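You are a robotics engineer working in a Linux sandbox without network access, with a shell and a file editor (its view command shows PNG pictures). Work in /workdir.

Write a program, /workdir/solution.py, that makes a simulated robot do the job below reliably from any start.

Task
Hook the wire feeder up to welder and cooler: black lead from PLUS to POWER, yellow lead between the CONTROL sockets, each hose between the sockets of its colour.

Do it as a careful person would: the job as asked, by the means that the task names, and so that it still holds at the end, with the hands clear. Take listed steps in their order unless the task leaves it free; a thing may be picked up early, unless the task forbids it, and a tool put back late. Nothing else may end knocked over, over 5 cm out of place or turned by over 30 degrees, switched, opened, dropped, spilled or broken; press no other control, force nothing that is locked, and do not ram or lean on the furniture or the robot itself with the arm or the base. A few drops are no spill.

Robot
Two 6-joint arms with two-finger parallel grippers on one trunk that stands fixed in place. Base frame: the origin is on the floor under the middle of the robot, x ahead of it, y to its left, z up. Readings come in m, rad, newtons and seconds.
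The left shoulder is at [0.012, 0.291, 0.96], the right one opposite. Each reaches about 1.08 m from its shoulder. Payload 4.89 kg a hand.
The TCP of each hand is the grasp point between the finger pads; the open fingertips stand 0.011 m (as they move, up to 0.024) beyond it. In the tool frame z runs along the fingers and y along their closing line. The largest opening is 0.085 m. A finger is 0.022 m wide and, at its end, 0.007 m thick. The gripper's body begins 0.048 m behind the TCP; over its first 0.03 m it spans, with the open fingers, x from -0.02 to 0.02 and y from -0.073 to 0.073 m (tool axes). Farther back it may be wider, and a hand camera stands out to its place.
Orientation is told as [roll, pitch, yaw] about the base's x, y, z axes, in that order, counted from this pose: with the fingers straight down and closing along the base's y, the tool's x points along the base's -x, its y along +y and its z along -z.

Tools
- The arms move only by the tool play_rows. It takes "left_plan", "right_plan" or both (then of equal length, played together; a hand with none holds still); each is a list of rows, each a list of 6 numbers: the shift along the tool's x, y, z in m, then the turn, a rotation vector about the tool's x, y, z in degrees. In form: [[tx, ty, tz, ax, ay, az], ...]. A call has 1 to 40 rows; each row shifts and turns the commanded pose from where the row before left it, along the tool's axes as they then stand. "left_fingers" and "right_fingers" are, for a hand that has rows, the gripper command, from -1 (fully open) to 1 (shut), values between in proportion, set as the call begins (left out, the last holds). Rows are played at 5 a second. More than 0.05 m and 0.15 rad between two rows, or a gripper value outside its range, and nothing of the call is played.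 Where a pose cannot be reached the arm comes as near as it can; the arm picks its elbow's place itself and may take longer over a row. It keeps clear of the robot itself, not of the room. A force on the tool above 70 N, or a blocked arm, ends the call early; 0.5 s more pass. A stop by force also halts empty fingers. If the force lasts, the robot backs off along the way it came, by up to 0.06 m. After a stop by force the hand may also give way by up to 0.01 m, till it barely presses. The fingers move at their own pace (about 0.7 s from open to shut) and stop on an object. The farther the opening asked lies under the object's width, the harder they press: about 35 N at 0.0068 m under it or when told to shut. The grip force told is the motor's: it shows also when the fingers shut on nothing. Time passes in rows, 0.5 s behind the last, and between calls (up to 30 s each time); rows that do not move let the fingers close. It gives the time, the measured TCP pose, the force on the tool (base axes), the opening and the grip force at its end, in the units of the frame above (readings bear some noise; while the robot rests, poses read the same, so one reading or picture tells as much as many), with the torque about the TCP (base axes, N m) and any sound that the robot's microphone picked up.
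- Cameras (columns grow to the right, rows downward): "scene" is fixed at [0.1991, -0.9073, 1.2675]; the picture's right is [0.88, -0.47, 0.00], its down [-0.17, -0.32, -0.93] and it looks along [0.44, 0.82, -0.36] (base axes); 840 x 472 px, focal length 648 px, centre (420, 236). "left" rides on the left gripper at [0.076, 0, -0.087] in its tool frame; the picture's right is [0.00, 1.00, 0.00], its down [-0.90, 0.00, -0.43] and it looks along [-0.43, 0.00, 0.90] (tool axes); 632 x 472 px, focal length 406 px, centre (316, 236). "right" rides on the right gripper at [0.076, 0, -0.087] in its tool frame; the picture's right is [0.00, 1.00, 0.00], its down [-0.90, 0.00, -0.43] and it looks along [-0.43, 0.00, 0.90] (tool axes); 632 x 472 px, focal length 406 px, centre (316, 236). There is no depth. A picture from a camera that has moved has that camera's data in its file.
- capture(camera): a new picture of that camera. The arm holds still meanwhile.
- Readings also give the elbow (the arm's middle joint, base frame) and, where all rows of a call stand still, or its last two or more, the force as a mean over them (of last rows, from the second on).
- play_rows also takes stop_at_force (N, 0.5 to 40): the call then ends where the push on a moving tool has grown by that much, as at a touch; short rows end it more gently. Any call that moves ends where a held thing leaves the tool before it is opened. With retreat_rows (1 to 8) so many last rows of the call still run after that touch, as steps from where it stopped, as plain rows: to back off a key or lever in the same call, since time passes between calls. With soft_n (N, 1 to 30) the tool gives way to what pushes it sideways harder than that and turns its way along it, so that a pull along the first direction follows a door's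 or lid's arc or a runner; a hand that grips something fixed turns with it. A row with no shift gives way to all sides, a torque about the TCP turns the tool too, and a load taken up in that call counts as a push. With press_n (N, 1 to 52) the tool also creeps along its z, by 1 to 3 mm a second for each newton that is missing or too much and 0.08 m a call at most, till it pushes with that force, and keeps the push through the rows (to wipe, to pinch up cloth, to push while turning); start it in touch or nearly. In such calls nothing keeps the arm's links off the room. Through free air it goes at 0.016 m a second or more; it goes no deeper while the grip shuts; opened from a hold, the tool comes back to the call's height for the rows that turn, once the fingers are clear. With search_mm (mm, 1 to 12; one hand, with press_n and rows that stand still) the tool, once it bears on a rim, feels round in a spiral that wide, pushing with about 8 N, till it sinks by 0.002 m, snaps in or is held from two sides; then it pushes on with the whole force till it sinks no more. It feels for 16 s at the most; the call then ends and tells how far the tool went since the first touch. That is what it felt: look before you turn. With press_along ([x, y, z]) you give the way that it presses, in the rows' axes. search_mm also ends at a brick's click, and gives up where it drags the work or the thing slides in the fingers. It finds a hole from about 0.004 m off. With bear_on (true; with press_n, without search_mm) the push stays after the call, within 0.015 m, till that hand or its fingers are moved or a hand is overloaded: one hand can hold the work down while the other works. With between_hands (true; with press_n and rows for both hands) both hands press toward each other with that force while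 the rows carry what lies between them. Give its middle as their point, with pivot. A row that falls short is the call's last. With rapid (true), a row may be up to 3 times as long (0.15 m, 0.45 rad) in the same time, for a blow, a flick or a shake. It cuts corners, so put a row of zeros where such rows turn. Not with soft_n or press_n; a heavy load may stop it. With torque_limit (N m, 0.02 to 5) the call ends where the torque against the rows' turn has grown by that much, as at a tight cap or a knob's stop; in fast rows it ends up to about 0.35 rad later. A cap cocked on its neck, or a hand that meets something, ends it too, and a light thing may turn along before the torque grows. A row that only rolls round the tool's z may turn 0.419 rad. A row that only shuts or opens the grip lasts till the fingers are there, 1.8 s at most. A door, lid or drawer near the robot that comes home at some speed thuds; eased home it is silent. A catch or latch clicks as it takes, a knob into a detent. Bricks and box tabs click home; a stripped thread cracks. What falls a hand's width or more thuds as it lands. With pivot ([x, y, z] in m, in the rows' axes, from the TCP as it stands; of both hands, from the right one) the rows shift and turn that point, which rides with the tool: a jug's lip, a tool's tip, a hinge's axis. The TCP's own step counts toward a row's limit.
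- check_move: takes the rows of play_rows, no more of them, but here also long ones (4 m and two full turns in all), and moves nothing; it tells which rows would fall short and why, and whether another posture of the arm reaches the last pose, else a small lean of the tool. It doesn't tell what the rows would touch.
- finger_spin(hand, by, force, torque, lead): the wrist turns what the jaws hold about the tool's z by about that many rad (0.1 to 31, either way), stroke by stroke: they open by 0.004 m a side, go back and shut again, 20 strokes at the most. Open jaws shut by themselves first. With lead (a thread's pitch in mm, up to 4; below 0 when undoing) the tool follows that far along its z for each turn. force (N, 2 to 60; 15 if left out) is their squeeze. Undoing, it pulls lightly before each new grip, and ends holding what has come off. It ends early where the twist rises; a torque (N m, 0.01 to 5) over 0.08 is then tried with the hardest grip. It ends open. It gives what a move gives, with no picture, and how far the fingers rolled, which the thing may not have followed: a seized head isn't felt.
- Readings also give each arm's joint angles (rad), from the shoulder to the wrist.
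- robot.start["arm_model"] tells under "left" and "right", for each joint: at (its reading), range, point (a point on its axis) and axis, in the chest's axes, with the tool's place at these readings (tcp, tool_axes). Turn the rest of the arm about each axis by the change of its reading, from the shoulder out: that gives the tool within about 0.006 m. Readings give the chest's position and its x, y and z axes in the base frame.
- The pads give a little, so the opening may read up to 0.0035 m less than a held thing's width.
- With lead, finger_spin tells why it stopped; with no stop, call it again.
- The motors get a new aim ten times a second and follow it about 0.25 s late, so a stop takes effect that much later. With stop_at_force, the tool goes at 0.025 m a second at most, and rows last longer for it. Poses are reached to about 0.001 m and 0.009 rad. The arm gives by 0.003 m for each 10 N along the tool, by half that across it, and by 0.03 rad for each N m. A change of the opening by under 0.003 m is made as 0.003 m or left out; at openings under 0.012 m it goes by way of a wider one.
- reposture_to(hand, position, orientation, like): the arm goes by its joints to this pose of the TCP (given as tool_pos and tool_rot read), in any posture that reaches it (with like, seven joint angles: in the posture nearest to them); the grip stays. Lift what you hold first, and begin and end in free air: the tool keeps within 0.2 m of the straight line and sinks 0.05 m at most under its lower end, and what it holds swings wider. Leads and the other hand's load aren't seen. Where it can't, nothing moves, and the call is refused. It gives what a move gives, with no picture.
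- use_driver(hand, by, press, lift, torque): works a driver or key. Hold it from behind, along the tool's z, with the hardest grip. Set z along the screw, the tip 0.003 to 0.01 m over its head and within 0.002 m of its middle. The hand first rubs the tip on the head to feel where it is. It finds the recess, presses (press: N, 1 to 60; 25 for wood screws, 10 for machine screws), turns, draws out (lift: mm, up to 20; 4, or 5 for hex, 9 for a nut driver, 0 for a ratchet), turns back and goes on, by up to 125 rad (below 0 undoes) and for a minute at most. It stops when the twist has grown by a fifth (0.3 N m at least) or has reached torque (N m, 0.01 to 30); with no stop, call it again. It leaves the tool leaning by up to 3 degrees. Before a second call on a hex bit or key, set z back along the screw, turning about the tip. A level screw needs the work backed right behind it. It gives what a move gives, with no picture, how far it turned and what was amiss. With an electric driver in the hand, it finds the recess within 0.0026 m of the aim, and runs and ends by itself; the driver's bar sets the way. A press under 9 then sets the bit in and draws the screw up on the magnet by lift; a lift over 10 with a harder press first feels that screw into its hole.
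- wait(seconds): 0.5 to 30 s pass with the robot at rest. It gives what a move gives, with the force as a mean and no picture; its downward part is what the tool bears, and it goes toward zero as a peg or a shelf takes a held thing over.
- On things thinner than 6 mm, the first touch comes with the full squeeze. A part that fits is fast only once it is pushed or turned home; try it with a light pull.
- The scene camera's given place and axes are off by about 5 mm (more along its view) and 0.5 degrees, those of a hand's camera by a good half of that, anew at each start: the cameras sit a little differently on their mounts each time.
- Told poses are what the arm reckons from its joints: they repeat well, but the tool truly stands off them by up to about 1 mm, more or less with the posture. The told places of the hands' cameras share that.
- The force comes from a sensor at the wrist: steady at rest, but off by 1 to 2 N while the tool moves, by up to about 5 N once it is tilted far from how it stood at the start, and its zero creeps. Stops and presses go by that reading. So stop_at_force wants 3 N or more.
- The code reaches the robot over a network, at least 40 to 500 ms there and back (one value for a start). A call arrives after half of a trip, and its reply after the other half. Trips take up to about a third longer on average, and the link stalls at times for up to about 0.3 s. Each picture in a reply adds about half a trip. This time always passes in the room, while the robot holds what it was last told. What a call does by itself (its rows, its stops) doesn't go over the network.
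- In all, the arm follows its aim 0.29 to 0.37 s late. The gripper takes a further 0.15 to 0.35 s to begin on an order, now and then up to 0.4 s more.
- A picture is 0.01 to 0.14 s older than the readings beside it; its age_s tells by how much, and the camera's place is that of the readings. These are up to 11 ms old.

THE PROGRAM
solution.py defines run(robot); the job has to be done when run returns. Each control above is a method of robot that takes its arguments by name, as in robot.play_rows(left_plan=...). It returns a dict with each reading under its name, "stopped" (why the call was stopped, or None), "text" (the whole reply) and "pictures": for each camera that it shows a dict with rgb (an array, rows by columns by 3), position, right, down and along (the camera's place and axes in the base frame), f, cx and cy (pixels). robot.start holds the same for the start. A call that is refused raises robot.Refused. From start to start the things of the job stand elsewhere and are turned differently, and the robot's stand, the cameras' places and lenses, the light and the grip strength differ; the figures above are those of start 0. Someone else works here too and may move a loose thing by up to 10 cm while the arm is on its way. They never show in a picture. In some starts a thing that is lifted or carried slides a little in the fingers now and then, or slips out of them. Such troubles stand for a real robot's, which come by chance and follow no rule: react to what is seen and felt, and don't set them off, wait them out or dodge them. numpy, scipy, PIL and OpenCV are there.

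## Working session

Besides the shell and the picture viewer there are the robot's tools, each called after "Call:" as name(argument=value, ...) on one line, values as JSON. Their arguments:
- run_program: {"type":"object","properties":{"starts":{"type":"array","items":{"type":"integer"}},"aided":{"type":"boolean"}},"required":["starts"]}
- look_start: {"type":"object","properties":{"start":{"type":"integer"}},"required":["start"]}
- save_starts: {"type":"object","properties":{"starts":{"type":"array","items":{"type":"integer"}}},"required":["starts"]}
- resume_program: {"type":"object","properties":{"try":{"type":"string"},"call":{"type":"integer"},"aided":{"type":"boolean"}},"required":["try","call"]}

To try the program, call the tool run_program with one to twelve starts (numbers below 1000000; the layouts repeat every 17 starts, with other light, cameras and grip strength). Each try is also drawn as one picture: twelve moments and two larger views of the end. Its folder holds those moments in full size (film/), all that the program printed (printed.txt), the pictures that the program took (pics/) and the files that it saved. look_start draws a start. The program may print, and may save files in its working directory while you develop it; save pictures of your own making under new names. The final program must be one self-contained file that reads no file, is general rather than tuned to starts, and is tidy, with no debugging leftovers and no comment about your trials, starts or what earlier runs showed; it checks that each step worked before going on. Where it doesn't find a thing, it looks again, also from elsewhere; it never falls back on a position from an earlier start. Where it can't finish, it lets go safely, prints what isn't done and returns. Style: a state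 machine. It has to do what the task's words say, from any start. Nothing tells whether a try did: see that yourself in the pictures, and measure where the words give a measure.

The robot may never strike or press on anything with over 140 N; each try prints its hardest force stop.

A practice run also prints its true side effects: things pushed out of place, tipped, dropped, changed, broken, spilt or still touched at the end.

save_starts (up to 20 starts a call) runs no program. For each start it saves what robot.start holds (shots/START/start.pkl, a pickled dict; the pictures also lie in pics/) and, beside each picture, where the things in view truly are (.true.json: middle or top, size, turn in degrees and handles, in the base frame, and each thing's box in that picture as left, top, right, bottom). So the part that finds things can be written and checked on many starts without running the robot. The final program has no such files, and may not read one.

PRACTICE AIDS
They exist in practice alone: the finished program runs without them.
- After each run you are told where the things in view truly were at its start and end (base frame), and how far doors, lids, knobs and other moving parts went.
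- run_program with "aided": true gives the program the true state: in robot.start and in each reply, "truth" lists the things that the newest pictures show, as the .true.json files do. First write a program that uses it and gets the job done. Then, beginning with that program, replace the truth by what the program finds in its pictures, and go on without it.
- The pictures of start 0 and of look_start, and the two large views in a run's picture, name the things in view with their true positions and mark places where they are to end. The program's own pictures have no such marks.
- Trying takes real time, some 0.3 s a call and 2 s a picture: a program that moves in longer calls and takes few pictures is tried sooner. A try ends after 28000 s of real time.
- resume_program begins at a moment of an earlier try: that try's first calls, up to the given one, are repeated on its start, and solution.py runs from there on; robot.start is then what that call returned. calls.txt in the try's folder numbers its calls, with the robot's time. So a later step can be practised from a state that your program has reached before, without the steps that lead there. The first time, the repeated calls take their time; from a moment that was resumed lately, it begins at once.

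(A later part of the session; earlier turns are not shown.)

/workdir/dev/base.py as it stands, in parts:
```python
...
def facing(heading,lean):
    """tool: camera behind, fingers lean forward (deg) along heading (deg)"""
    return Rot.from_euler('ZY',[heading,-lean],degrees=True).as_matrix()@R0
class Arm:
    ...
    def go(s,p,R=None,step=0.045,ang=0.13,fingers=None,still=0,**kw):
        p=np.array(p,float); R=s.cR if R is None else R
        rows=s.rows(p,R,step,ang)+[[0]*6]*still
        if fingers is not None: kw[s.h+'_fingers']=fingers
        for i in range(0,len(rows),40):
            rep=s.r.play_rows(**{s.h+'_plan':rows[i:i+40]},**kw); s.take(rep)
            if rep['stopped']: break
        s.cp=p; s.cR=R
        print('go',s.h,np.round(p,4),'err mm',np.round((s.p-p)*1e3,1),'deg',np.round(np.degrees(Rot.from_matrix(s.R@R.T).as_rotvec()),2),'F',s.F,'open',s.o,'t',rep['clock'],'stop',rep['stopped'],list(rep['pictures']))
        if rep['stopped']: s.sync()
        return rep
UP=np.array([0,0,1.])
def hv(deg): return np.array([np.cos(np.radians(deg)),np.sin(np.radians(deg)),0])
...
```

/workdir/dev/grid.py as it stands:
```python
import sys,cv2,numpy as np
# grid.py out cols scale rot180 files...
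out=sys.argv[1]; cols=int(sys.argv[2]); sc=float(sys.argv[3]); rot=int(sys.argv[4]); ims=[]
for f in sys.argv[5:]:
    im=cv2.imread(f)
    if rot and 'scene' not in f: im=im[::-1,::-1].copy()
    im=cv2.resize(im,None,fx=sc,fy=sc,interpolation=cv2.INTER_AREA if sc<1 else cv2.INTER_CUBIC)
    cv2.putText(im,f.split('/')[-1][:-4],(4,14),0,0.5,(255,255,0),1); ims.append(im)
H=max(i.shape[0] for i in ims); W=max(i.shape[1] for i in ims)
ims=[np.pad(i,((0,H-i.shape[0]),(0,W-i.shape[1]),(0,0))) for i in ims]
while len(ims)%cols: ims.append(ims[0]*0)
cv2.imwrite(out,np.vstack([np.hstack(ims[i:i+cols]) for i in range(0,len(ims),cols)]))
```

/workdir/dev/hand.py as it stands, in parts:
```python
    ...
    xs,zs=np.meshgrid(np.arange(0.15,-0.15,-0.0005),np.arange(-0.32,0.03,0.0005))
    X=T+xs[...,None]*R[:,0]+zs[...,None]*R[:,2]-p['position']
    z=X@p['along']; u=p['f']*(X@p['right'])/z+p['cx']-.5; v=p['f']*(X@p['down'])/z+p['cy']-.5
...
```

View /workdir/view/a.png

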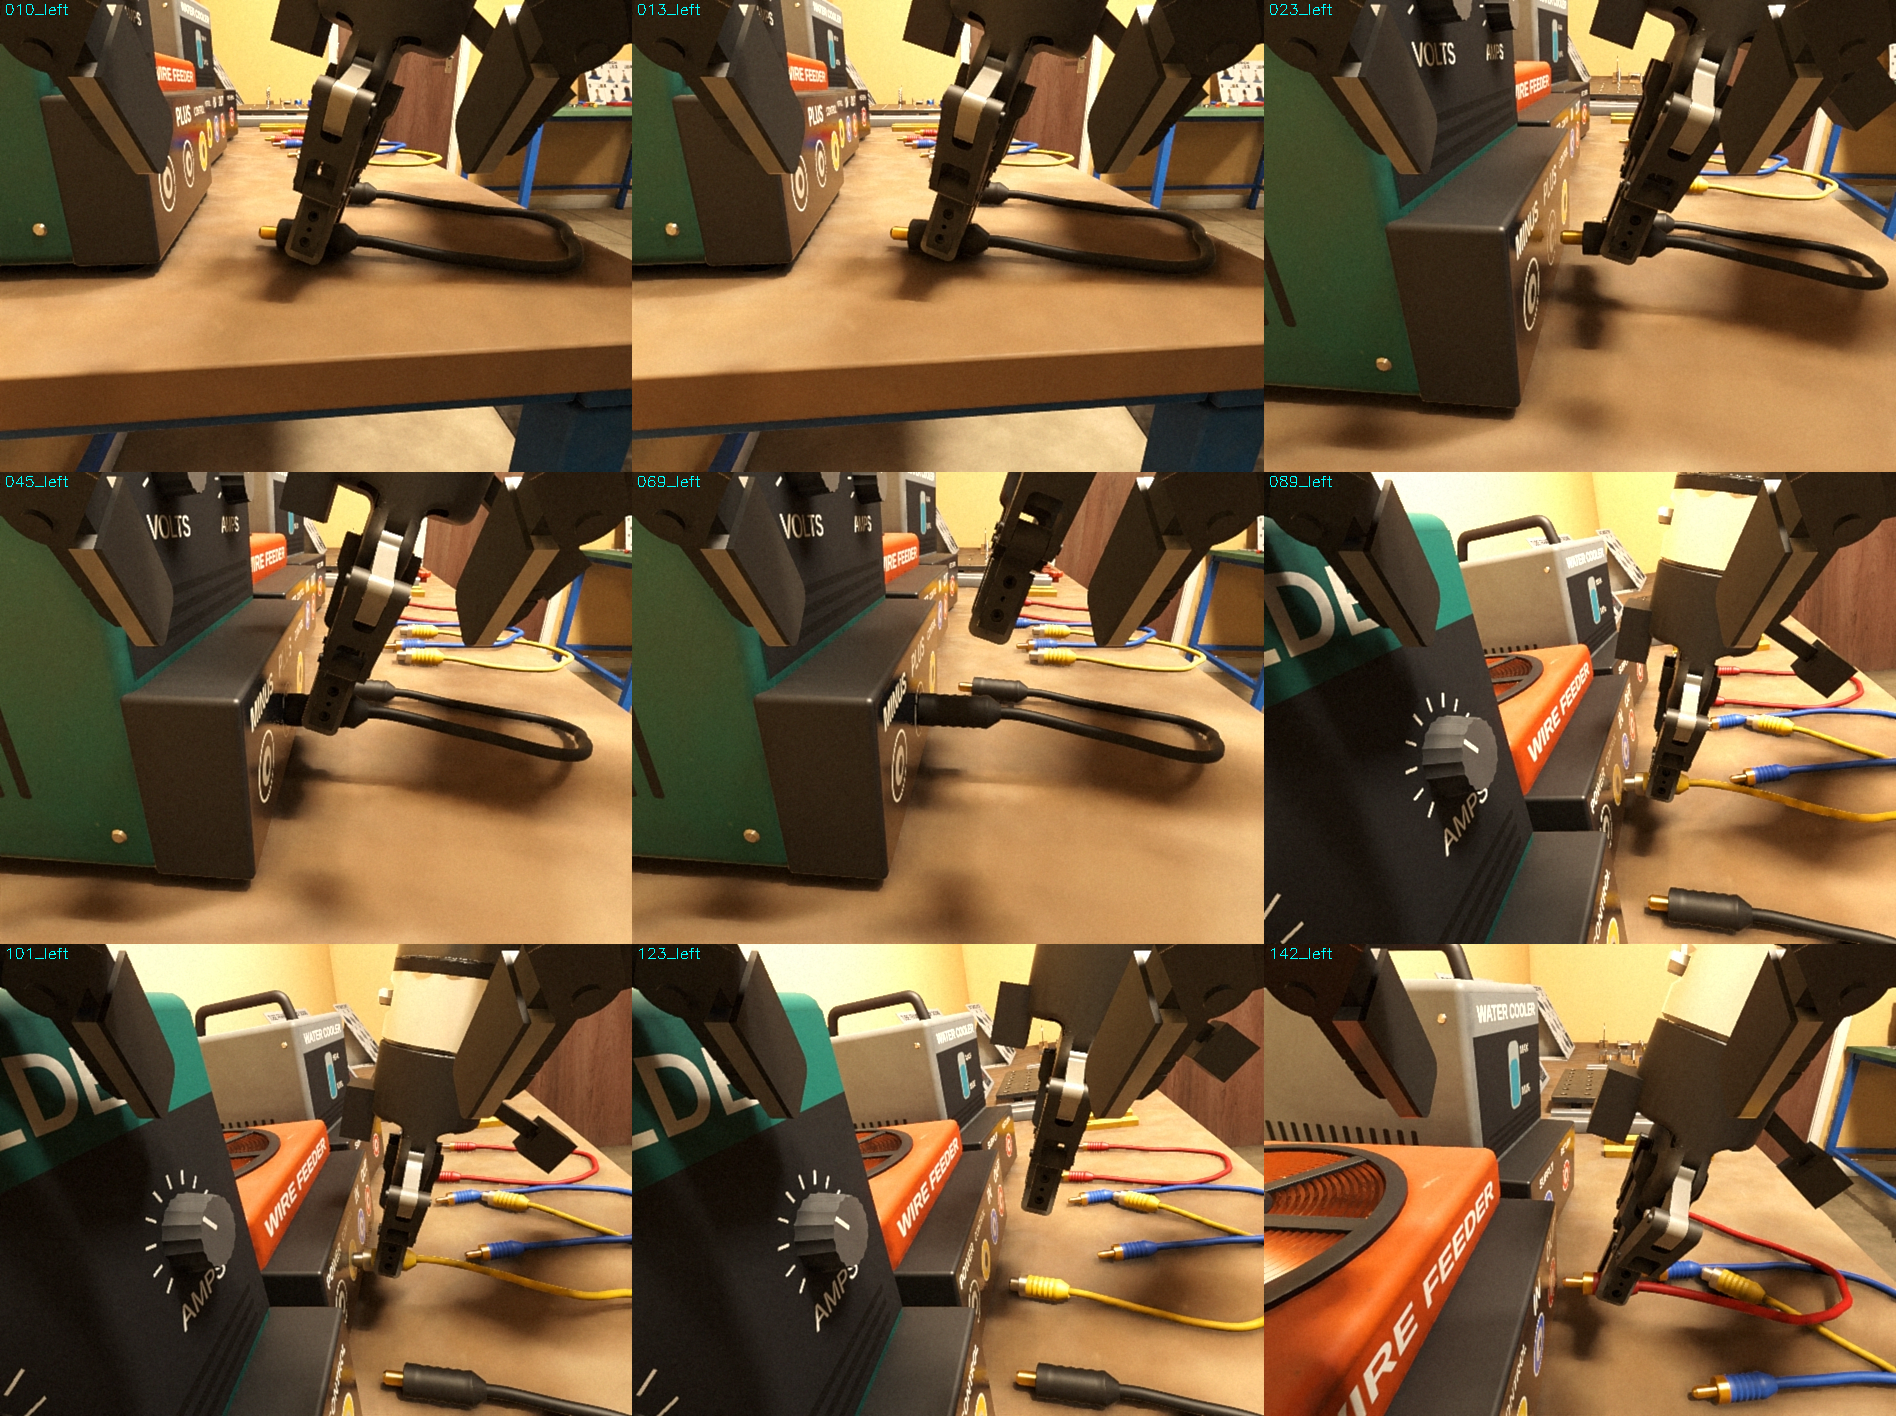

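```bash
cd /workdir; cat dev/base.py > solution.py; cat >> solution.py <<'E'
def run(robot):
    A=Arm(robot,'right'); L=Arm(robot,'left'); out=[]
    def snap(tag,cam='right'):
        rep=robot.capture(camera=cam); out.append((tag,rep,A.rep)); return rep
    L.go(L.cp+[0,0,0.06]); L.go([0.35,0.42,1.15])
    A.go([A.cp[0],A.cp[1],1.13])
    for h in (0,45,90):
        A.go(A.cp,facing(h,18)); snap('scan%d'%h)
    th=snap('x')['truth']; T=robot.start['truth']
    W=[t for t in T if t['name']=='welder'][0]; n=hv(W['yaw']+90); rt=hv(W['yaw'])
    Wc=np.array(W['centre'])-0.135*n; Wc[2]=0.788
    n=hv(45); rt=hv(-45)
    for i,u in enumerate((0,0.245,0.49)):
        c=Wc+u*rt
        for j,(dh,dip,dist) in enumerate(((0,48,0.40),(0,40,0.25),(-28,42,0.27),(28,42,0.27))):
            R=facing(45+dh,18); al=hv(45+dh)*np.cos(np.radians(dip))-UP*np.sin(np.radians(dip))
            A.go(c-al*dist-R@[0.076,0,-0.087],R); snap('panel%d_%d'%(i,j))
    P=[t for t in T if 'plug' in t['name']]
    for t in (P[4],P[2],P[1]):
        c=np.array(t['centre']); h=t['yaw']+90
        A.go(c+0.16*UP-0.03*hv(h),facing(h,18)); snap('look'+t['name'])
        R=facing(h,-8); 
        A.go(c+0.14*UP-0.0*hv(h)-R@[0.076,0,-0.087],R); snap('top'+t['name'])
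        A.go(c+0.16*UP-0.03*hv(h),facing(h,18))
    # fingertip reach at several openings, touching the bare table
    spot=Wc-0.07*n+0.12*rt; spot[2]=0.74
    for lean in (18,8):
      for op in (0.085,0.05,0.035,0.025,0.016,0.0):
        A.go(spot+0.04*UP,facing(45,lean),fingers=1-2*op/0.085,still=3)
        A.go(spot+0.005*UP,step=0.002,stop_at_force=4); print('TOUCH',lean,A.o,A.p[2]-0.74,A.F)
    A.go(spot+0.1*UP,facing(45,18))
    for t in (P[2],P[4]):
        c=np.array(t['centre']); h=t['yaw']+90; ax=hv(h); G=c+ax*(0.026-0.031); R=facing(h,18)
        d=0.024-(G[2]-0.7444)/np.cos(np.radians(18)); Tp=G-R[:,2]*d
        A.go(Tp+0.12*UP,R,fingers=1-2*0.032/0.085); A.go(Tp); A.go(Tp,fingers=1,still=4); snap('grip')
        for z in (0.04,0.08,0.12,0.18,0.25):
            A.go(Tp+z*UP,step=0.02); r=snap('lift%.2f'%z,'scene'); print('LIFT',z,A.p,[(q['name'],q['centre'],q.get('yaw'),q.get('tilt')) for q in r['truth'] if q['name'].split()[0]==t['name'].split()[0]])
        A.go(Tp+0.001*UP,step=0.02); A.go(A.cp,fingers=1-2*0.032/0.085,still=3); A.go(Tp+0.12*UP)
    pickle.dump(out,open('log.pkl','wb'))
E
```

```text
(no output)
```

Call:
run_program(starts=[3], aided=true)

```text
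start 3: the program ran to its end; ended at 176 s after 108 calls; force stops 2, the hardest at 297 N; side effects: none; picture: runs/005_start3/film.png
truly, at the start (base frame, m): black lead middle [0.451, -0.116, 0.746]; black plug middle [0.489, 0.006, 0.75], turned -45.0 degrees; black plug middle [0.573, -0.08, 0.75], turned -45.0 degrees; yellow lead middle [0.608, -0.251, 0.744]; yellow plug middle [0.617, -0.126, 0.749], turned -32.0 degrees; yellow plug middle [0.718, -0.19, 0.749], turned -32.0 degrees; blue hose middle [0.732, -0.388, 0.745]; blue plug middle [0.744, -0.261, 0.748], turned -33.0 degrees; blue plug middle [0.845, -0.327, 0.748], turned -33.0 degrees; red hose middle [0.791, -0.537, 0.744]; red plug middle [0.813, -0.411, 0.748], turned -38.0 degrees; red plug middle [0.908, -0.484, 0.748], turned -37.0 degrees; welder middle [0.717, 0.097, 0.891], turned -45.0 degrees; wire feeder middle [0.876, -0.078, 0.808], turned -47.0 degrees
truly, at the end (base frame, m): black lead middle [0.451, -0.116, 0.746]; black plug middle [0.489, 0.006, 0.75], turned -45.0 degrees; black plug middle [0.573, -0.08, 0.75], turned -45.0 degrees; yellow lead middle [0.583, -0.252, 0.744]; yellow plug middle [0.616, -0.128, 0.749], turned -39.0 degrees; yellow plug middle [0.693, -0.205, 0.75], turned -38.0 degrees; blue hose middle [0.718, -0.39, 0.745]; blue plug middle [0.745, -0.261, 0.748], turned -38.0 degrees; blue plug middle [0.837, -0.347, 0.748], turned -42.0 degrees; red hose middle [0.791, -0.537, 0.744]; red plug middle [0.813, -0.411, 0.748], turned -38.0 degrees; red plug middle [0.908, -0.484, 0.748], turned -37.0 degrees; wire feeder middle [0.876, -0.078, 0.808], turned -47.0 degrees; water cooler middle [1.062, -0.233, 0.881],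 turned -47.0 degrees; welder middle [0.718, 0.097, 0.891], turned -45.0 degrees; yellow clamp bar middle [1.042, -0.569, 0.746], turned 45.0 degrees
8872] err mm [-0.  -0.7  0.7] deg [0.3  0.07 0.17] F [0.9 0.6 0. ] open 0.0317 t 150.7 stop None []
go right [ 0.7379 -0.2704  0.8872] err mm [ 0.2 -0.5 -0.2] deg [0.15 0.03 0.33] F [ 0.9  0.6 -0.2] open 0.0317 t 152.7 stop None []
go right [ 0.7379 -0.2704  0.7672] err mm [ 0.  -0.5  0.3] deg [ 0.09 -0.06  0.41] F [0.8 0.6 0.7] open 0.0317 t 154.2 stop None []
go right [ 0.7379 -0.2704  0.7672] err mm [-0.1 -0.7  0.3] deg [ 0.09 -0.06 -0.22] F [0.6 0.9 1.1] open 0.016 t 156.8 stop None []
go right [ 0.7379 -0.2704  0.8072] err mm [ 0.  -0.7 -0.4] deg [ 0.09 -0.06 -0.22] F [ 0.8  0.7 -0.8] open 0.016 t 159.0 stop None []
LIFT 0.04 [ 0.7379 -0.2711  0.8068] [('blue hose', [0.733, -0.387, 0.759], None, None), ('blue plug', [0.745, -0.261, 0.788], -33.0, 90), ('blue plug', [0.846, -0.327, 0.748], -33.0, 90)]
go right [ 0.7379 -0.2704  0.8472] err mm [ 0.4 -0.7 -0.3] deg [ 0.09 -0.06 -0.22] F [ 0.6  0.7 -0.9] open 0.016 t 161.0 stop None []
LIFT 0.08 [ 0.7383 -0.2711  0.8469] [('blue hose', [0.73, -0.384, 0.778], None, None), ('blue plug', [0.745, -0.261, 0.828], -33.0, 90), ('blue plug', [0.848, -0.329, 0.748], -37.0, 90)]
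go right [ 0.7379 -0.2704  0.8872] err mm [-0.1 -0.6  0.1] deg [ 0.09 -0.06 -0.22] F [ 1.1  0.9 -1.1] open 0.016 t 163.2 stop None []
LIFT 0.12 [ 0.7378 -0.271   0.8873] [('blue hose', [0.724, -0.377, 0.796], None, None), ('blue plug', [0.744, -0.261, 0.868], -33.0, 90), ('blue plug', [0.848, -0.33, 0.748], -47.0, 90)]
go right [ 0.7379 -0.2704  0.9472] err mm [-0.3 -0.8 -0.1] deg [ 0.09 -0.06 -0.22] F [ 0.7  0.4 -0.7] open 0.016 t 165.5 stop None []
LIFT 0.18 [ 0.7376 -0.2712  0.9471] [('blue hose', [0.715, -0.379, 0.844], None, None), ('blue plug', [0.744, -0.261, 0.928], -33.0, 90), ('blue plug', [0.83, -0.342, 0.751], -74.0, 71)]
go right [ 0.7379 -0.2704  1.0172] err mm [-0.4 -0.9 -0.2] deg [ 0.09 -0.06 -0.22] F [ 1.4  0.6 -0.9] open 0.016 t 167.8 stop None []
LIFT 0.25 [ 0.7375 -0.2713  1.017 ] [('blue hose', [0.698, -0.379, 0.899], None, None), ('blue plug', [0.744, -0.261, 0.998], -33.0, 90), ('blue plug', [0.79, -0.367, 0.758], -111.0, 50)]
go right [ 0.7379 -0.2704  0.7682] err mm [-0.5  0.   0.2] deg [ 0.03 -0.15 -0.26] F [0.7 0.2 0.2] open 0.016 t 171.9 stop None []
go right [ 0.7379 -0.2704  0.7682] err mm [-0.5 -0.1  0.2] deg [ 0.09 -0.06  0.3 ] F [0.6 0.3 0.8] open 0.0323 t 174.1 stop None []
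go right [ 0.7379 -0.2704  0.8872] err mm [-0.1 -0.5  0.5] deg [ 0.03 -0.15  0.26] F [ 1.   1.  -0.3] open 0.0323 t 175.7 stop None []
```

```bash
cd /workdir; R=runs/005_start3; grep -E "^(TOUCH|LIFT)" $R/printed.txt | cut -c1-200|head -17; grep -n -B1 -A1 "passed its limit" $R/printed.txt | cut -c1-420; ls $R/pics | grep png | tr '\n' ' '; python3 dev/grid.py view/a.png 5 0.6 1 $(ls $R/pics/*_right.png | tail -n +2 | head -22)
```

```text
TOUCH 18 0.0851 0.012900000000000023 [-0.1  0.8  1.7]
TOUCH 18 0.0506 0.03590000000000004 [ 1.1  0.4 -0.2]
TOUCH 18 0.0352 0.02429999999999999 [0.9 0.7 1.2]
TOUCH 18 0.0253 0.0252 [0.9 0.6 1.6]
TOUCH 18 0.0163 0.025599999999999956 [0.6 0.7 0.6]
TOUCH 18 0.0 0.0252 [1.  0.4 0.9]
TOUCH 8 0.0851 0.011199999999999988 [0.3 0.2 1.2]
TOUCH 8 0.0506 0.034599999999999964 [ 0.4  0.7 -0.8]
TOUCH 8 0.0352 0.023399999999999976 [0.8 0.1 0.8]
TOUCH 8 0.0253 0.0242 [1.1 0.7 0.6]
TOUCH 8 0.0163 0.024599999999999955 [0.7 0.1 1.9]
TOUCH 8 0.0 0.02429999999999999 [0.6 0.1 1.1]
LIFT 0.04 [ 0.6107 -0.1361  0.8075] [('yellow lead', [0.608, -0.252, 0.759], None, None), ('yellow plug', [0.616, -0.128, 0.79], -32.0, 90), ('yellow plug', [0.72, -0.191, 0.749], -32.0, 90)]
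LIFT 0.08 [ 0.6109 -0.1358  0.8468] [('yellow lead', [0.606, -0.249, 0.776], None, None), ('yellow plug', [0.616, -0.128, 0.83], -32.0, 90), ('yellow plug', [0.723, -0.193, 0.75], -36.0, 90)]
LIFT 0.12 [ 0.6113 -0.136   0.8871] [('yellow lead', [0.601, -0.242, 0.795], None, None), ('yellow plug', [0.616, -0.128, 0.87], -32.0, 90), ('yellow plug', [0.725, -0.195, 0.75], -45.0, 90)]
LIFT 0.18 [ 0.6113 -0.1364  0.9472] [('yellow lead', [0.598, -0.232, 0.831], None, None), ('yellow plug', [0.616, -0.128, 0.93], -32.0, 90), ('yellow plug', [0.726, -0.195, 0.752], -71.0, 83)]
LIFT 0.25 [ 0.6109 -0.1363  1.0177] [('yellow lead', [0.578, -0.232, 0.887], None, None), ('yellow plug', [0.616, -0.128, 1.0], -32.0, 90), ('yellow plug', [0.684, -0.214, 0.757], -124.0, 61)]
19-go right [ 0.7277 -0.2862  0.908 ] err mm [-0.4  1.1 -0.5] deg [ 0.23 -0.15 -0.33] F [1.7 0.7 0.2] open 0.0851 t 49.0 stop None []
20:go right [ 0.7784 -0.208   0.7913] err mm [-4.5 -5.5  8.8] deg [ 1.82 -1.06 -0.52] F [-0.3  1.   0.4] open 0.0851 t 51.6 stop stopped in row 4 (right hand): the force on the tool passed its limit at 297 N (the readings are from after the stop); the commanded pose is now the measured one []
21-go right [ 0.7277 -0.2862  0.908 ] err mm [ 1.4 -0.8  0.5] deg [0.19 0.2  0.1 ] F [ 0.6  0.8 -0.3] open 0.0851 t 54.0 stop None []
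--
25-go right [ 0.5518 -0.1012  0.91  ] err mm [-0.1 -1.5  1.9] deg [-0.01  0.16  0.24] F [ 1.3 -0.1  0.7] open 0.0851 t 62.0 stop None []
26:go right [ 0.6177 -0.0353  0.7933] err mm [-6.4 -7.8 11.4] deg [ 1.45 -1.68  0.11] F [1.1 1.3 0. ] open 0.0851 t 64.6 stop stopped in row 4 (right hand): the force on the tool passed its limit at 172 N (the readings are from after the stop); the commanded pose is now the measured one []
27-go right [ 0.5518 -0.1012  0.91  ] err mm [ 0.3 -0.6  0.4] deg [-0.1   0.48  0.12] F [1.  0.8 0.3] open 0.0851 t 66.9 stop None []
000_left.png 000_right.png 000_scene.png 006_right.png 008_right.png 011_right.png 012_right.png 014_right.png 017_right.png 019_right.png 022_right.png 024_right.png 027_right.png 029_right.png 032_right.png 034_right.png 037_right.png 039_right.png 042_right.png 044_right.png 047_right.png 050_right.png 053_right.png 056_right.png 059_right.png 098_right.png 100_scene.png 102_scene.png 104_scene.png 106_scene.png 108_scene.png 116_right.png 119_scene.png 121_scene.png 123_scene.png 125_scene.png 127_scene.png 
```

View /workdir/view/a.png

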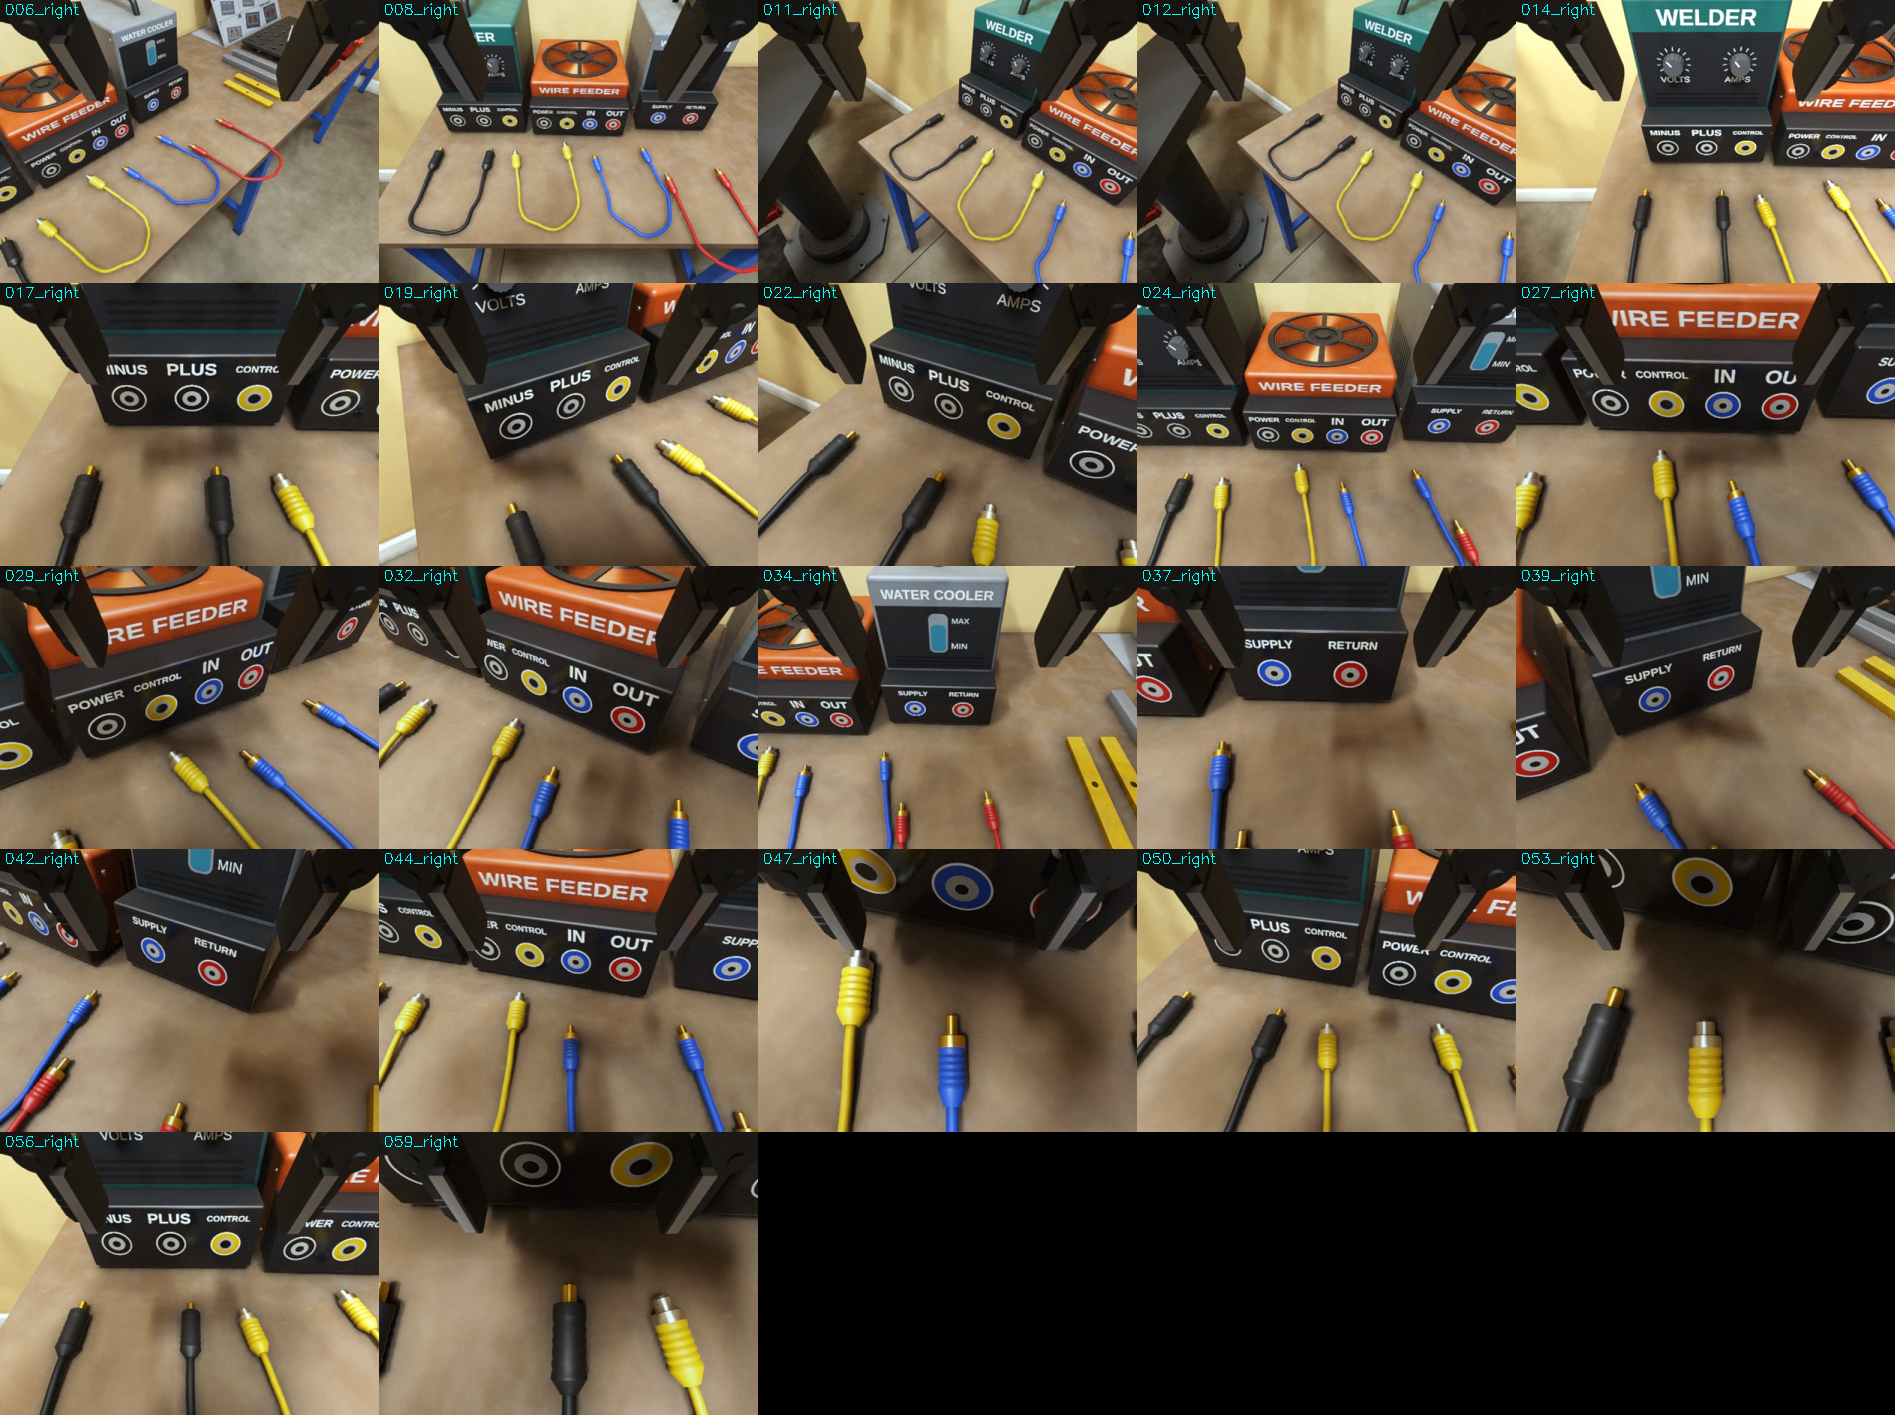

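```bash
cd /workdir; cat > dev/prof.py <<'E'
import pickle,cv2,numpy as np,sys
sys.path.insert(0,'dev')
from base import *
log=pickle.load(open('runs/005_start3/log.pkl','rb'))
P={t:r['pictures'].get('right') for t,r,_ in log}
ims=[]
for tag,c,h in (('topblue plug',[0.744,-0.261,0.748],57),('topyellow plug',[0.617,-0.126,0.7495],58),('topblack plug',[0.573,-0.08,0.7505],45)):
    p=P[tag]; c=np.array(c)
    print(p['position']-c)
    a,b=np.meshgrid(np.arange(0.045,-0.05,-0.0001),np.arange(0.018,-0.018,-0.0001))
    X=c+a[...,None]*hv(h)+b[...,None]*hv(h-90)-p['position']
    z=X@p['along']; u=p['f']*(X@p['right'])/z+p['cx']-.5; v=p['f']*(X@p['down'])/z+p['cy']-.5
    im=cv2.remap(p['rgb'][:,:,::-1].copy(),u.astype('f4'),v.astype('f4'),cv2.INTER_CUBIC)
    im=(255*(im/255.)**0.7).astype(np.uint8)
    for k in range(0,950,50): cv2.line(im,(k,0),(k,12),(0,255,0),1); cv2.putText(im,str(k),(k,26),0,0.4,(0,255,0))
    ims.append(im)
cv2.imwrite('view/a.png',np.vstack(ims))
E
python3 dev/prof.py
```

```text
[-0.0065 -0.0089  0.1459]
[-0.0074 -0.0073  0.1432]
[-0.0101 -0.0105  0.1479]
```

View /workdir/view/a.png

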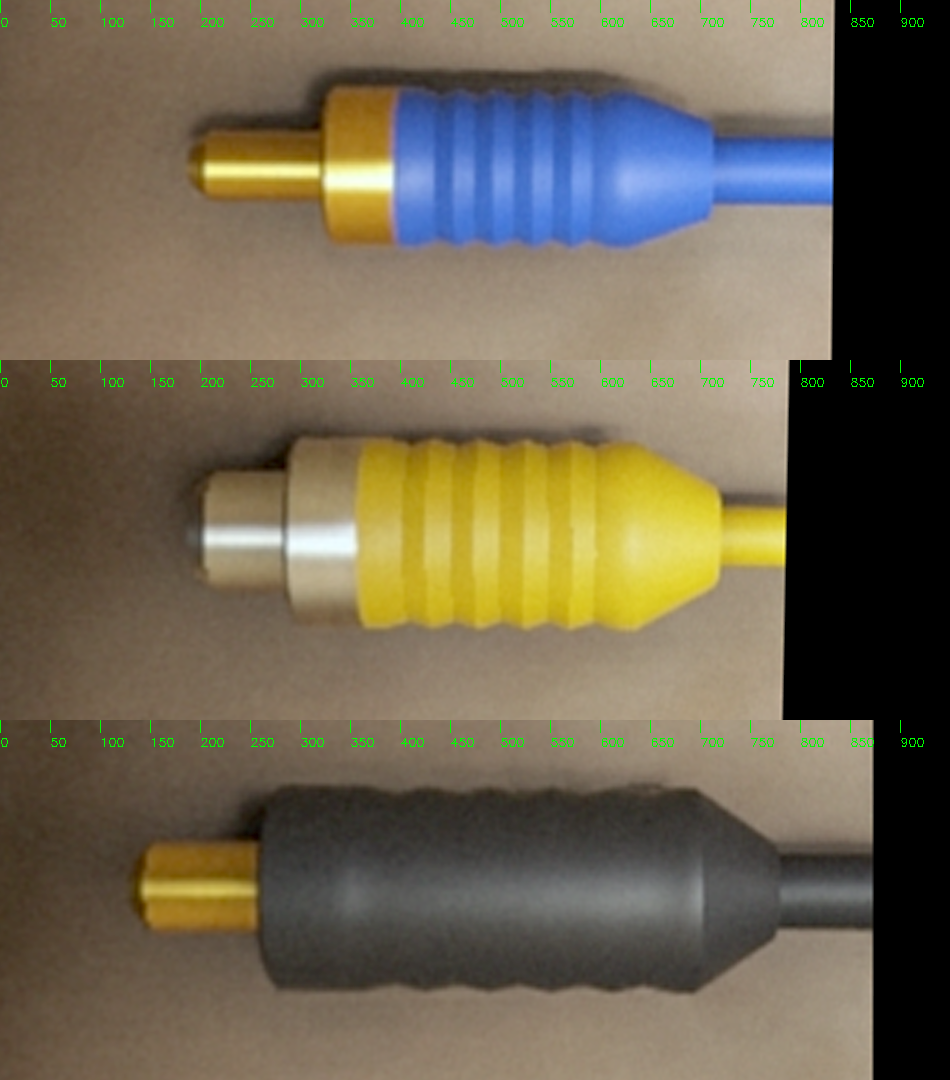

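```bash
cd /workdir; mkdir -p src; cat > src/a_head.py <<'E'
"""Hook the wire feeder up to the welder and the water cooler.

The right hand does the work and sees with its own camera; the left hand is parked.
A state machine (class Job) surveys the sockets, then, plug by plug, finds, grips,
carries and pushes home, and at last inspects every socket. Units are m, rad and N.
"""
from dataclasses import dataclass, field, replace

import cv2
import numpy as np
from scipy.ndimage import gaussian_filter1d, map_coordinates
from scipy.optimize import least_squares
from scipy.spatial import cKDTree
from scipy.spatial.transform import Rotation

UP = np.array([0.0, 0.0, 1.0])
DEG = np.pi / 180


# ---------------------------------------------------------------- geometry

def ahead(heading):
    return np.array([np.cos(heading), np.sin(heading), 0.0])


def leftward(heading):
    return np.array([-np.sin(heading), np.cos(heading), 0.0])


def bearing(vector):
    return float(np.arctan2(vector[1], vector[0]))


def wrap(angle):
    return (angle + np.pi) % (2 * np.pi) - np.pi


def unit(vector):
    return vector / np.linalg.norm(vector, axis=-1, keepdims=True)


def spin(rotation_vector):
    return Rotation.from_rotvec(rotation_vector).as_matrix()


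def turn_between(a, b):
    """The rotation vector, in a's axes, that takes orientation a to b."""
    return Rotation.from_matrix(a.T @ b).as_rotvec()


FINGERS_DOWN = np.diag([-1.0, 1.0, -1.0])


def facing(heading, lean, roll=0.0):
    """Tool axes with the camera behind and the fingers slanting down and forward."""
    return Rotation.from_euler("ZXY", [heading, roll, -lean]).as_matrix() @ FINGERS_DOWN


class View:
    """A picture with its camera; `mount` corrects the told place and axes."""

    def __init__(self, picture, mount=None):
        self.rgb = np.asarray(picture["rgb"], np.float32)
        self.told_place = np.array(picture["position"], float)
        axes = np.array([picture["right"], picture["down"], picture["along"]], float).T
        self.told_axes = Rotation.from_matrix(axes).as_matrix()
        self.f = float(picture["f"])
        self.centre = np.array([picture["cx"], picture["cy"]], float) - 0.5
        self.remount(np.zeros(6) if mount is None else mount)

    def remount(self, mount):
        self.place = self.told_place + self.told_axes @ mount[:3]
        self.axes = self.told_axes @ spin(mount[3:])

    def project(self, points):
        local = (points - self.place) @ self.axes
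        return self.f * local[..., :2] / np.maximum(local[..., 2:], 1e-3) + self.centre

    def rays(self, pixels):
        flat = (np.asarray(pixels, float) - self.centre) / self.f
        return np.concatenate([flat, np.ones_like(flat[..., :1])], -1) @ self.axes.T

    def on_plane(self, pixels, point, normal):
        rays = self.rays(pixels)
        return self.place + rays * ((point - self.place) @ normal / (rays @ normal))[..., None]

    def depth(self, points):
        return (points - self.place) @ self.axes[:, 2]

    def shows(self, pixels, border=0):
        height, width = self.rgb.shape[:2]
        u, v = pixels[..., 0], pixels[..., 1]
        return (u >= border) & (v >= border) & (u <= width - 1 - border) & (v <= height - 1 - border)


def sample(image, pixels):
    """Bilinear look-up in a one-channel image."""
    return map_coordinates(image, [pixels[..., 1], pixels[..., 0]], order=1, mode="nearest")


E
cat > src/b_rings.py <<'E'
# ---------------------------------------------------------------- seeing sockets

RING = 0.0166                 # radius of a socket's thin white ring
COLLET = 0.0088               # outer radius of the metal round its hole
SOCKET_HEIGHT = 0.048         # of the holes above the bench
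CIRCLE = np.stack([np.cos(np.arange(60) * 6 * DEG), np.sin(np.arange(60) * 6 * DEG)], -1)


@dataclass
class Ring:
    colour: str
    centre: np.ndarray
    heading: float            # the way a plug goes in


def whiteness(view):
    return cv2.GaussianBlur(view.rgb.min(2), (0, 0), 0.6)


def ring_colour(view, pixels, white_pixels):
    """Names the colour at `pixels`, measured against the socket's own metal."""
    red, green, blue = (np.median(sample(view.rgb[..., c], pixels))
                        / (np.median(sample(view.rgb[..., c], white_pixels)) + 1) for c in range(3))
    if blue > 1.45 * red and blue > 0.45:
        return "blue"
    if red > 1.5 * blue and red > 0.55:
        return "yellow" if green > 0.62 * red else "red"
    return "black" if max(red, green, blue) < 0.7 else None


def on_panel(centre, heading, flat):
    """Points of a panel from their places (to the right, up) about `centre`."""
    return centre - flat[..., :1] * leftward(heading) + flat[..., 1:] * UP


def trace_ring(view, white, centre, heading, reach):
    """The pixels of the white ring's crest, sought along spokes round `centre`."""
    pixel = view.depth(centre) / view.f
    radii = RING + np.arange(-reach, reach + 1e-6, 0.0001)
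    spokes = on_panel(centre, heading, CIRCLE[:, None] * radii[:, None])
    pixels = view.project(spokes)
    values = sample(white, pixels)
    width = max(0.0006, 0.8 * pixel) / 0.0001
    crest = -gaussian_filter1d(values, width, axis=1, order=2, mode="nearest") * width ** 2
    best = crest.argmax(1)
    rows = np.arange(len(CIRCLE))
    strength = crest[rows, best]
    good = ((strength > 2.0) & (strength > 0.05 * values[rows, best]) & (best > 1) & (best < len(radii) - 2)
            & view.shows(pixels[rows, best], 2))
    return pixels[rows, best][good]


def fit_ring(view, crest, centre, heading, turn=False):
    """Centre, heading and the count of crest pixels that lie on the fitted ring."""
    def misses(p):
        return np.linalg.norm(view.on_plane(crest, p[:3], ahead(heading + p[3])) - p[:3], axis=1) - RING

    def residuals(p):
        return np.r_[misses(p) / tolerance, p[3] / (0.5 if turn else 1e-3)]

    tolerance = max(0.0002, 0.3 * view.depth(centre) / view.f)
    p = least_squares(residuals, np.r_[centre, 0.0], loss="cauchy", x_scale=[1e-3] * 3 + [0.05]).x
    return p[:3], heading + p[3], int((abs(misses(p)) < 2 * tolerance).sum())


def measure_ring(view, white, centre, heading, turn=False, needed=32):
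    """Fits a socket's ring near a predicted place; None where no ring shows there."""
    if view.depth(centre) < 0.05 or not view.shows(view.project(centre)):
        return None
    for reach in (0.004, 0.002):
        crest = trace_ring(view, white, centre, heading, reach)
        if len(crest) < needed:
            return None
        centre, heading, count = fit_ring(view, crest, centre, heading, turn)
    if count < needed:
        return None
    band, metal = (view.project(on_panel(centre, heading, CIRCLE * r)) for r in (0.0125, 0.0074))
    colour = ring_colour(view, band, metal)
    if colour is None or np.percentile(sample(white, metal), 70) < 1.3 * np.median(sample(white, band)):
        return None
    return Ring(colour, centre, heading)


def round_blobs(view):
    """Outlines in the picture that are close to ellipses."""
    for image in (whiteness(view), cv2.GaussianBlur(view.rgb.max(2), (0, 0), 0.6)):
        for level in (45, 65, 90, 120, 155):
            outlines, _ = cv2.findContours((image > level).astype(np.uint8), cv2.RETR_LIST, cv2.CHAIN_APPROX_NONE)
            for outline in outlines:
                if not 20 <= len(outline) <= 400:
                    continue
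                middle, (short, long), _ = cv2.fitEllipse(outline)
                if short > 0.35 * long and long > 8:
                    area = cv2.contourArea(outline) / (np.pi / 4 * short * long)
                    if 0.95 < area < 1.03 and cv2.arcLength(outline, True) < 1.13 * np.pi * np.hypot(short, long) / 2 ** 0.5:
                        yield np.array(middle), outline[:, 0].astype(float)


def find_rings(view):
    """All sockets that a picture shows, each placed by its ring's size."""
    white, rings, tried = whiteness(view), [], []
    for middle, outline in round_blobs(view):
        ray = view.rays(middle)
        headings = bearing(ray) + np.arange(-60, 61, 10) * DEG
        radii = np.array([np.linalg.norm(view.on_plane(outline, view.place + ray, ahead(h)) - view.place - ray, axis=1)
                          for h in headings])
        spread = radii.std(1) / radii.mean(1)
        for side in (np.arange(0, 7), np.arange(6, 13)):
            k = side[spread[side].argmin()]
            for true_radius in (RING + 0.0005, COLLET):
                centre = view.place + ray * true_radius / radii[k].mean()
                known = [r for r in rings if np.linalg.norm(view.project(r.centre) - middle) < 4]
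                again = [1 for c, h in tried if np.linalg.norm(c - centre) < 0.008 and abs(h - headings[k]) < 0.2]
                if spread[k] > 0.09 or known or again or not 0.1 < view.depth(centre) < 1.0:
                    continue
                tried.append((centre, headings[k]))
                ring = measure_ring(view, white, centre, headings[k], turn=True, needed=42)
                if ring and np.linalg.norm(view.project(ring.centre) - middle) < 3:
                    rings.append(ring)
    return rings


E
cat > dev/t_rings.py <<'E'
import pickle,sys,time
exec(open('src/a_head.py').read()+open('src/b_rings.py').read())
log=pickle.load(open('runs/005_start3/log.pkl','rb'))
for t,r,_ in log[:17]:
    v=View(r['pictures']['right']); t0=time.time(); R=find_rings(v)
    print(t,'%.2fs'%(time.time()-t0),[(q.colour[:3],*(q.centre*1000).round().astype(int).tolist(),round(q.heading/DEG)) for q in sorted(R,key=lambda q:-q.centre[1])])
for s in range(17):
    d=pickle.load(open(f'shots/{s}/start.pkl','rb'))
    for c in ('right',):
        v=View(d['pictures'][c]); R=find_rings(v)
        print(s,c,[(q.colour[:3],*(q.centre*1000).round().astype(int).tolist(),round(q.heading/DEG)) for q in sorted(R,key=lambda q:-q.centre[1])])
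E
python3 dev/t_rings.py 2>&1 | sed "s/[',]//g"
```

```text
scan0 0.26s [(bla 721 -113 788 43) (yel 762 -151 785 43) (blu 799 -193 787 43) (red 836 -234 788 43) (blu 942 -298 784 42) (red 990 -357 789 43)]
scan45 0.23s [(bla 577 42 791 45) (bla 622 -1 790 46) (yel 670 -41 784 45) (bla 721 -112 790 43) (yel 762 -149 786 43) (blu 799 -191 787 43) (red 839 -231 786 43) (blu 938 -296 787 42) (red 994 -355 786 43)]
scan90 0.20s [(bla 576 44 791 45) (bla 621 -1 791 45) (yel 668 -39 784 45) (bla 720 -111 790 43) (yel 760 -148 786 43) (blu 798 -190 787 43) (red 836 -230 786 44)]
x 0.22s [(bla 576 44 791 45) (bla 621 -2 792 46) (yel 669 -38 784 45) (bla 720 -110 789 43) (yel 760 -148 786 43) (blu 798 -189 786 43) (red 836 -230 786 44)]
panel0_0 0.26s [(bla 577 45 787 45) (bla 622 1 786 45) (yel 667 -45 786 45) (bla 720 -111 787 43) (yel 760 -151 786 43) (blu 796 -192 788 43)]
panel0_1 0.31s [(bla 576 45 786 45) (bla 621 0 786 45) (yel 666 -46 786 45) (bla 720 -111 786 43)]
panel0_2 0.32s [(bla 576 44 786 45) (bla 621 -1 786 45) (yel 666 -46 787 45) (yel 757 -152 787 43) (blu 796 -193 787 43)]
panel0_3 0.32s [(bla 577 45 786 45) (bla 622 0 786 45) (yel 666 -45 786 45) (bla 720 -110 786 43)]
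panel1_0 0.34s [(bla 623 0 787 45) (yel 668 -45 786 45) (bla 722 -110 786 43) (yel 760 -151 786 43) (blu 798 -192 787 43) (red 836 -233 787 43) (blu 937 -297 786 43) (red 992 -355 786 43)]
panel1_1 0.67s [(yel 667 -46 786 45) (bla 721 -111 786 43) (yel 759 -152 787 43) (blu 798 -193 786 43) (red 836 -233 786 43)]
panel1_2 0.51s [(bla 721 -112 786 43) (yel 759 -152 786 43) (blu 797 -193 786 43) (red 836 -233 786 43) (red 990 -356 787 43)]
panel1_3 0.44s [(bla 577 46 787 46) (bla 622 1 787 45) (bla 721 -110 787 43) (yel 760 -151 787 43) (blu 798 -192 786 44) (red 836 -232 786 43)]
panel2_0 0.33s [(yel 760 -151 787 43) (blu 799 -192 787 44) (red 837 -232 786 44) (blu 937 -297 786 43) (red 992 -355 787 43)]
panel2_1 0.15s [(red 837 -233 786 43) (blu 936 -298 786 43) (red 991 -356 786 43)]
panel2_2 0.15s [(red 836 -234 785 43) (blu 936 -298 786 43) (red 990 -357 786 43)]
panel2_3 0.13s [(blu 799 -193 788 43) (blu 937 -297 787 43) (red 991 -355 786 43)]
lookblue plug 0.61s [(yel 667 -47 787 45) (yel 759 -152 786 43) (blu 797 -192 786 43) (red 836 -233 786 43) (blu 935 -297 786 43)]
0 right [(bla 715 -57 788 43) (blu 922 -244 786 37) (red 971 -307 786 36)]
1 right [(yel 739 -46 789 43) (blu 895 -202 789 44)]
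2 right [(blu 785 -76 782 43) (red 821 -118 785 44) (red 973 -229 784 42)]
3 right [(bla 721 -112 787 43) (red 836 -234 788 43) (blu 937 -299 788 43) (red 989 -357 789 42)]
4 right [(bla 666 -43 792 45) (yel 707 -80 788 45) (blu 858 -232 790 39) (red 908 -293 792 39)]
5 right [(bla 723 31 789 44) (yel 767 -4 782 44) (blu 803 -47 785 44) (blu 896 -194 787 37) (red 945 -258 786 37)]
6 right [(bla 733 -41 789 46) (yel 773 -79 787 45) (blu 953 -221 786 49)]
7 right [(red 946 -250 795 40)]
8 right [(yel 707 -75 781 44) (blu 745 -118 784 44) (blu 867 -243 787 44) (red 924 -300 787 44)]
9 right [(red 860 -82 788 45) (red 996 -226 787 48)]
10 right [(blu 736 -131 786 43) (red 773 -175 789 43) (red 928 -282 787 41)]
11 right [(yel 769 -77 781 43) (blu 807 -119 782 44) (blu 932 -215 784 35) (red 979 -280 784 35)]
12 right [(red 847 -157 784 41)]
13 right [(blu 815 -119 787 47) (red 855 -158 788 47) (red 976 -298 790 46)]
14 right [(yel 775 -84 787 44) (blu 814 -124 786 44) (red 850 -167 789 43) (blu 947 -229 785 41) (red 994 -291 791 41)]
15 right [(bla 754 -8 790 43) (yel 796 -45 785 43) (blu 980 -169 790 41)]
16 right [(yel 728 -61 783 47) (blu 768 -100 784 47) (blu 857 -246 786 43) (red 909 -306 787 42)]
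```

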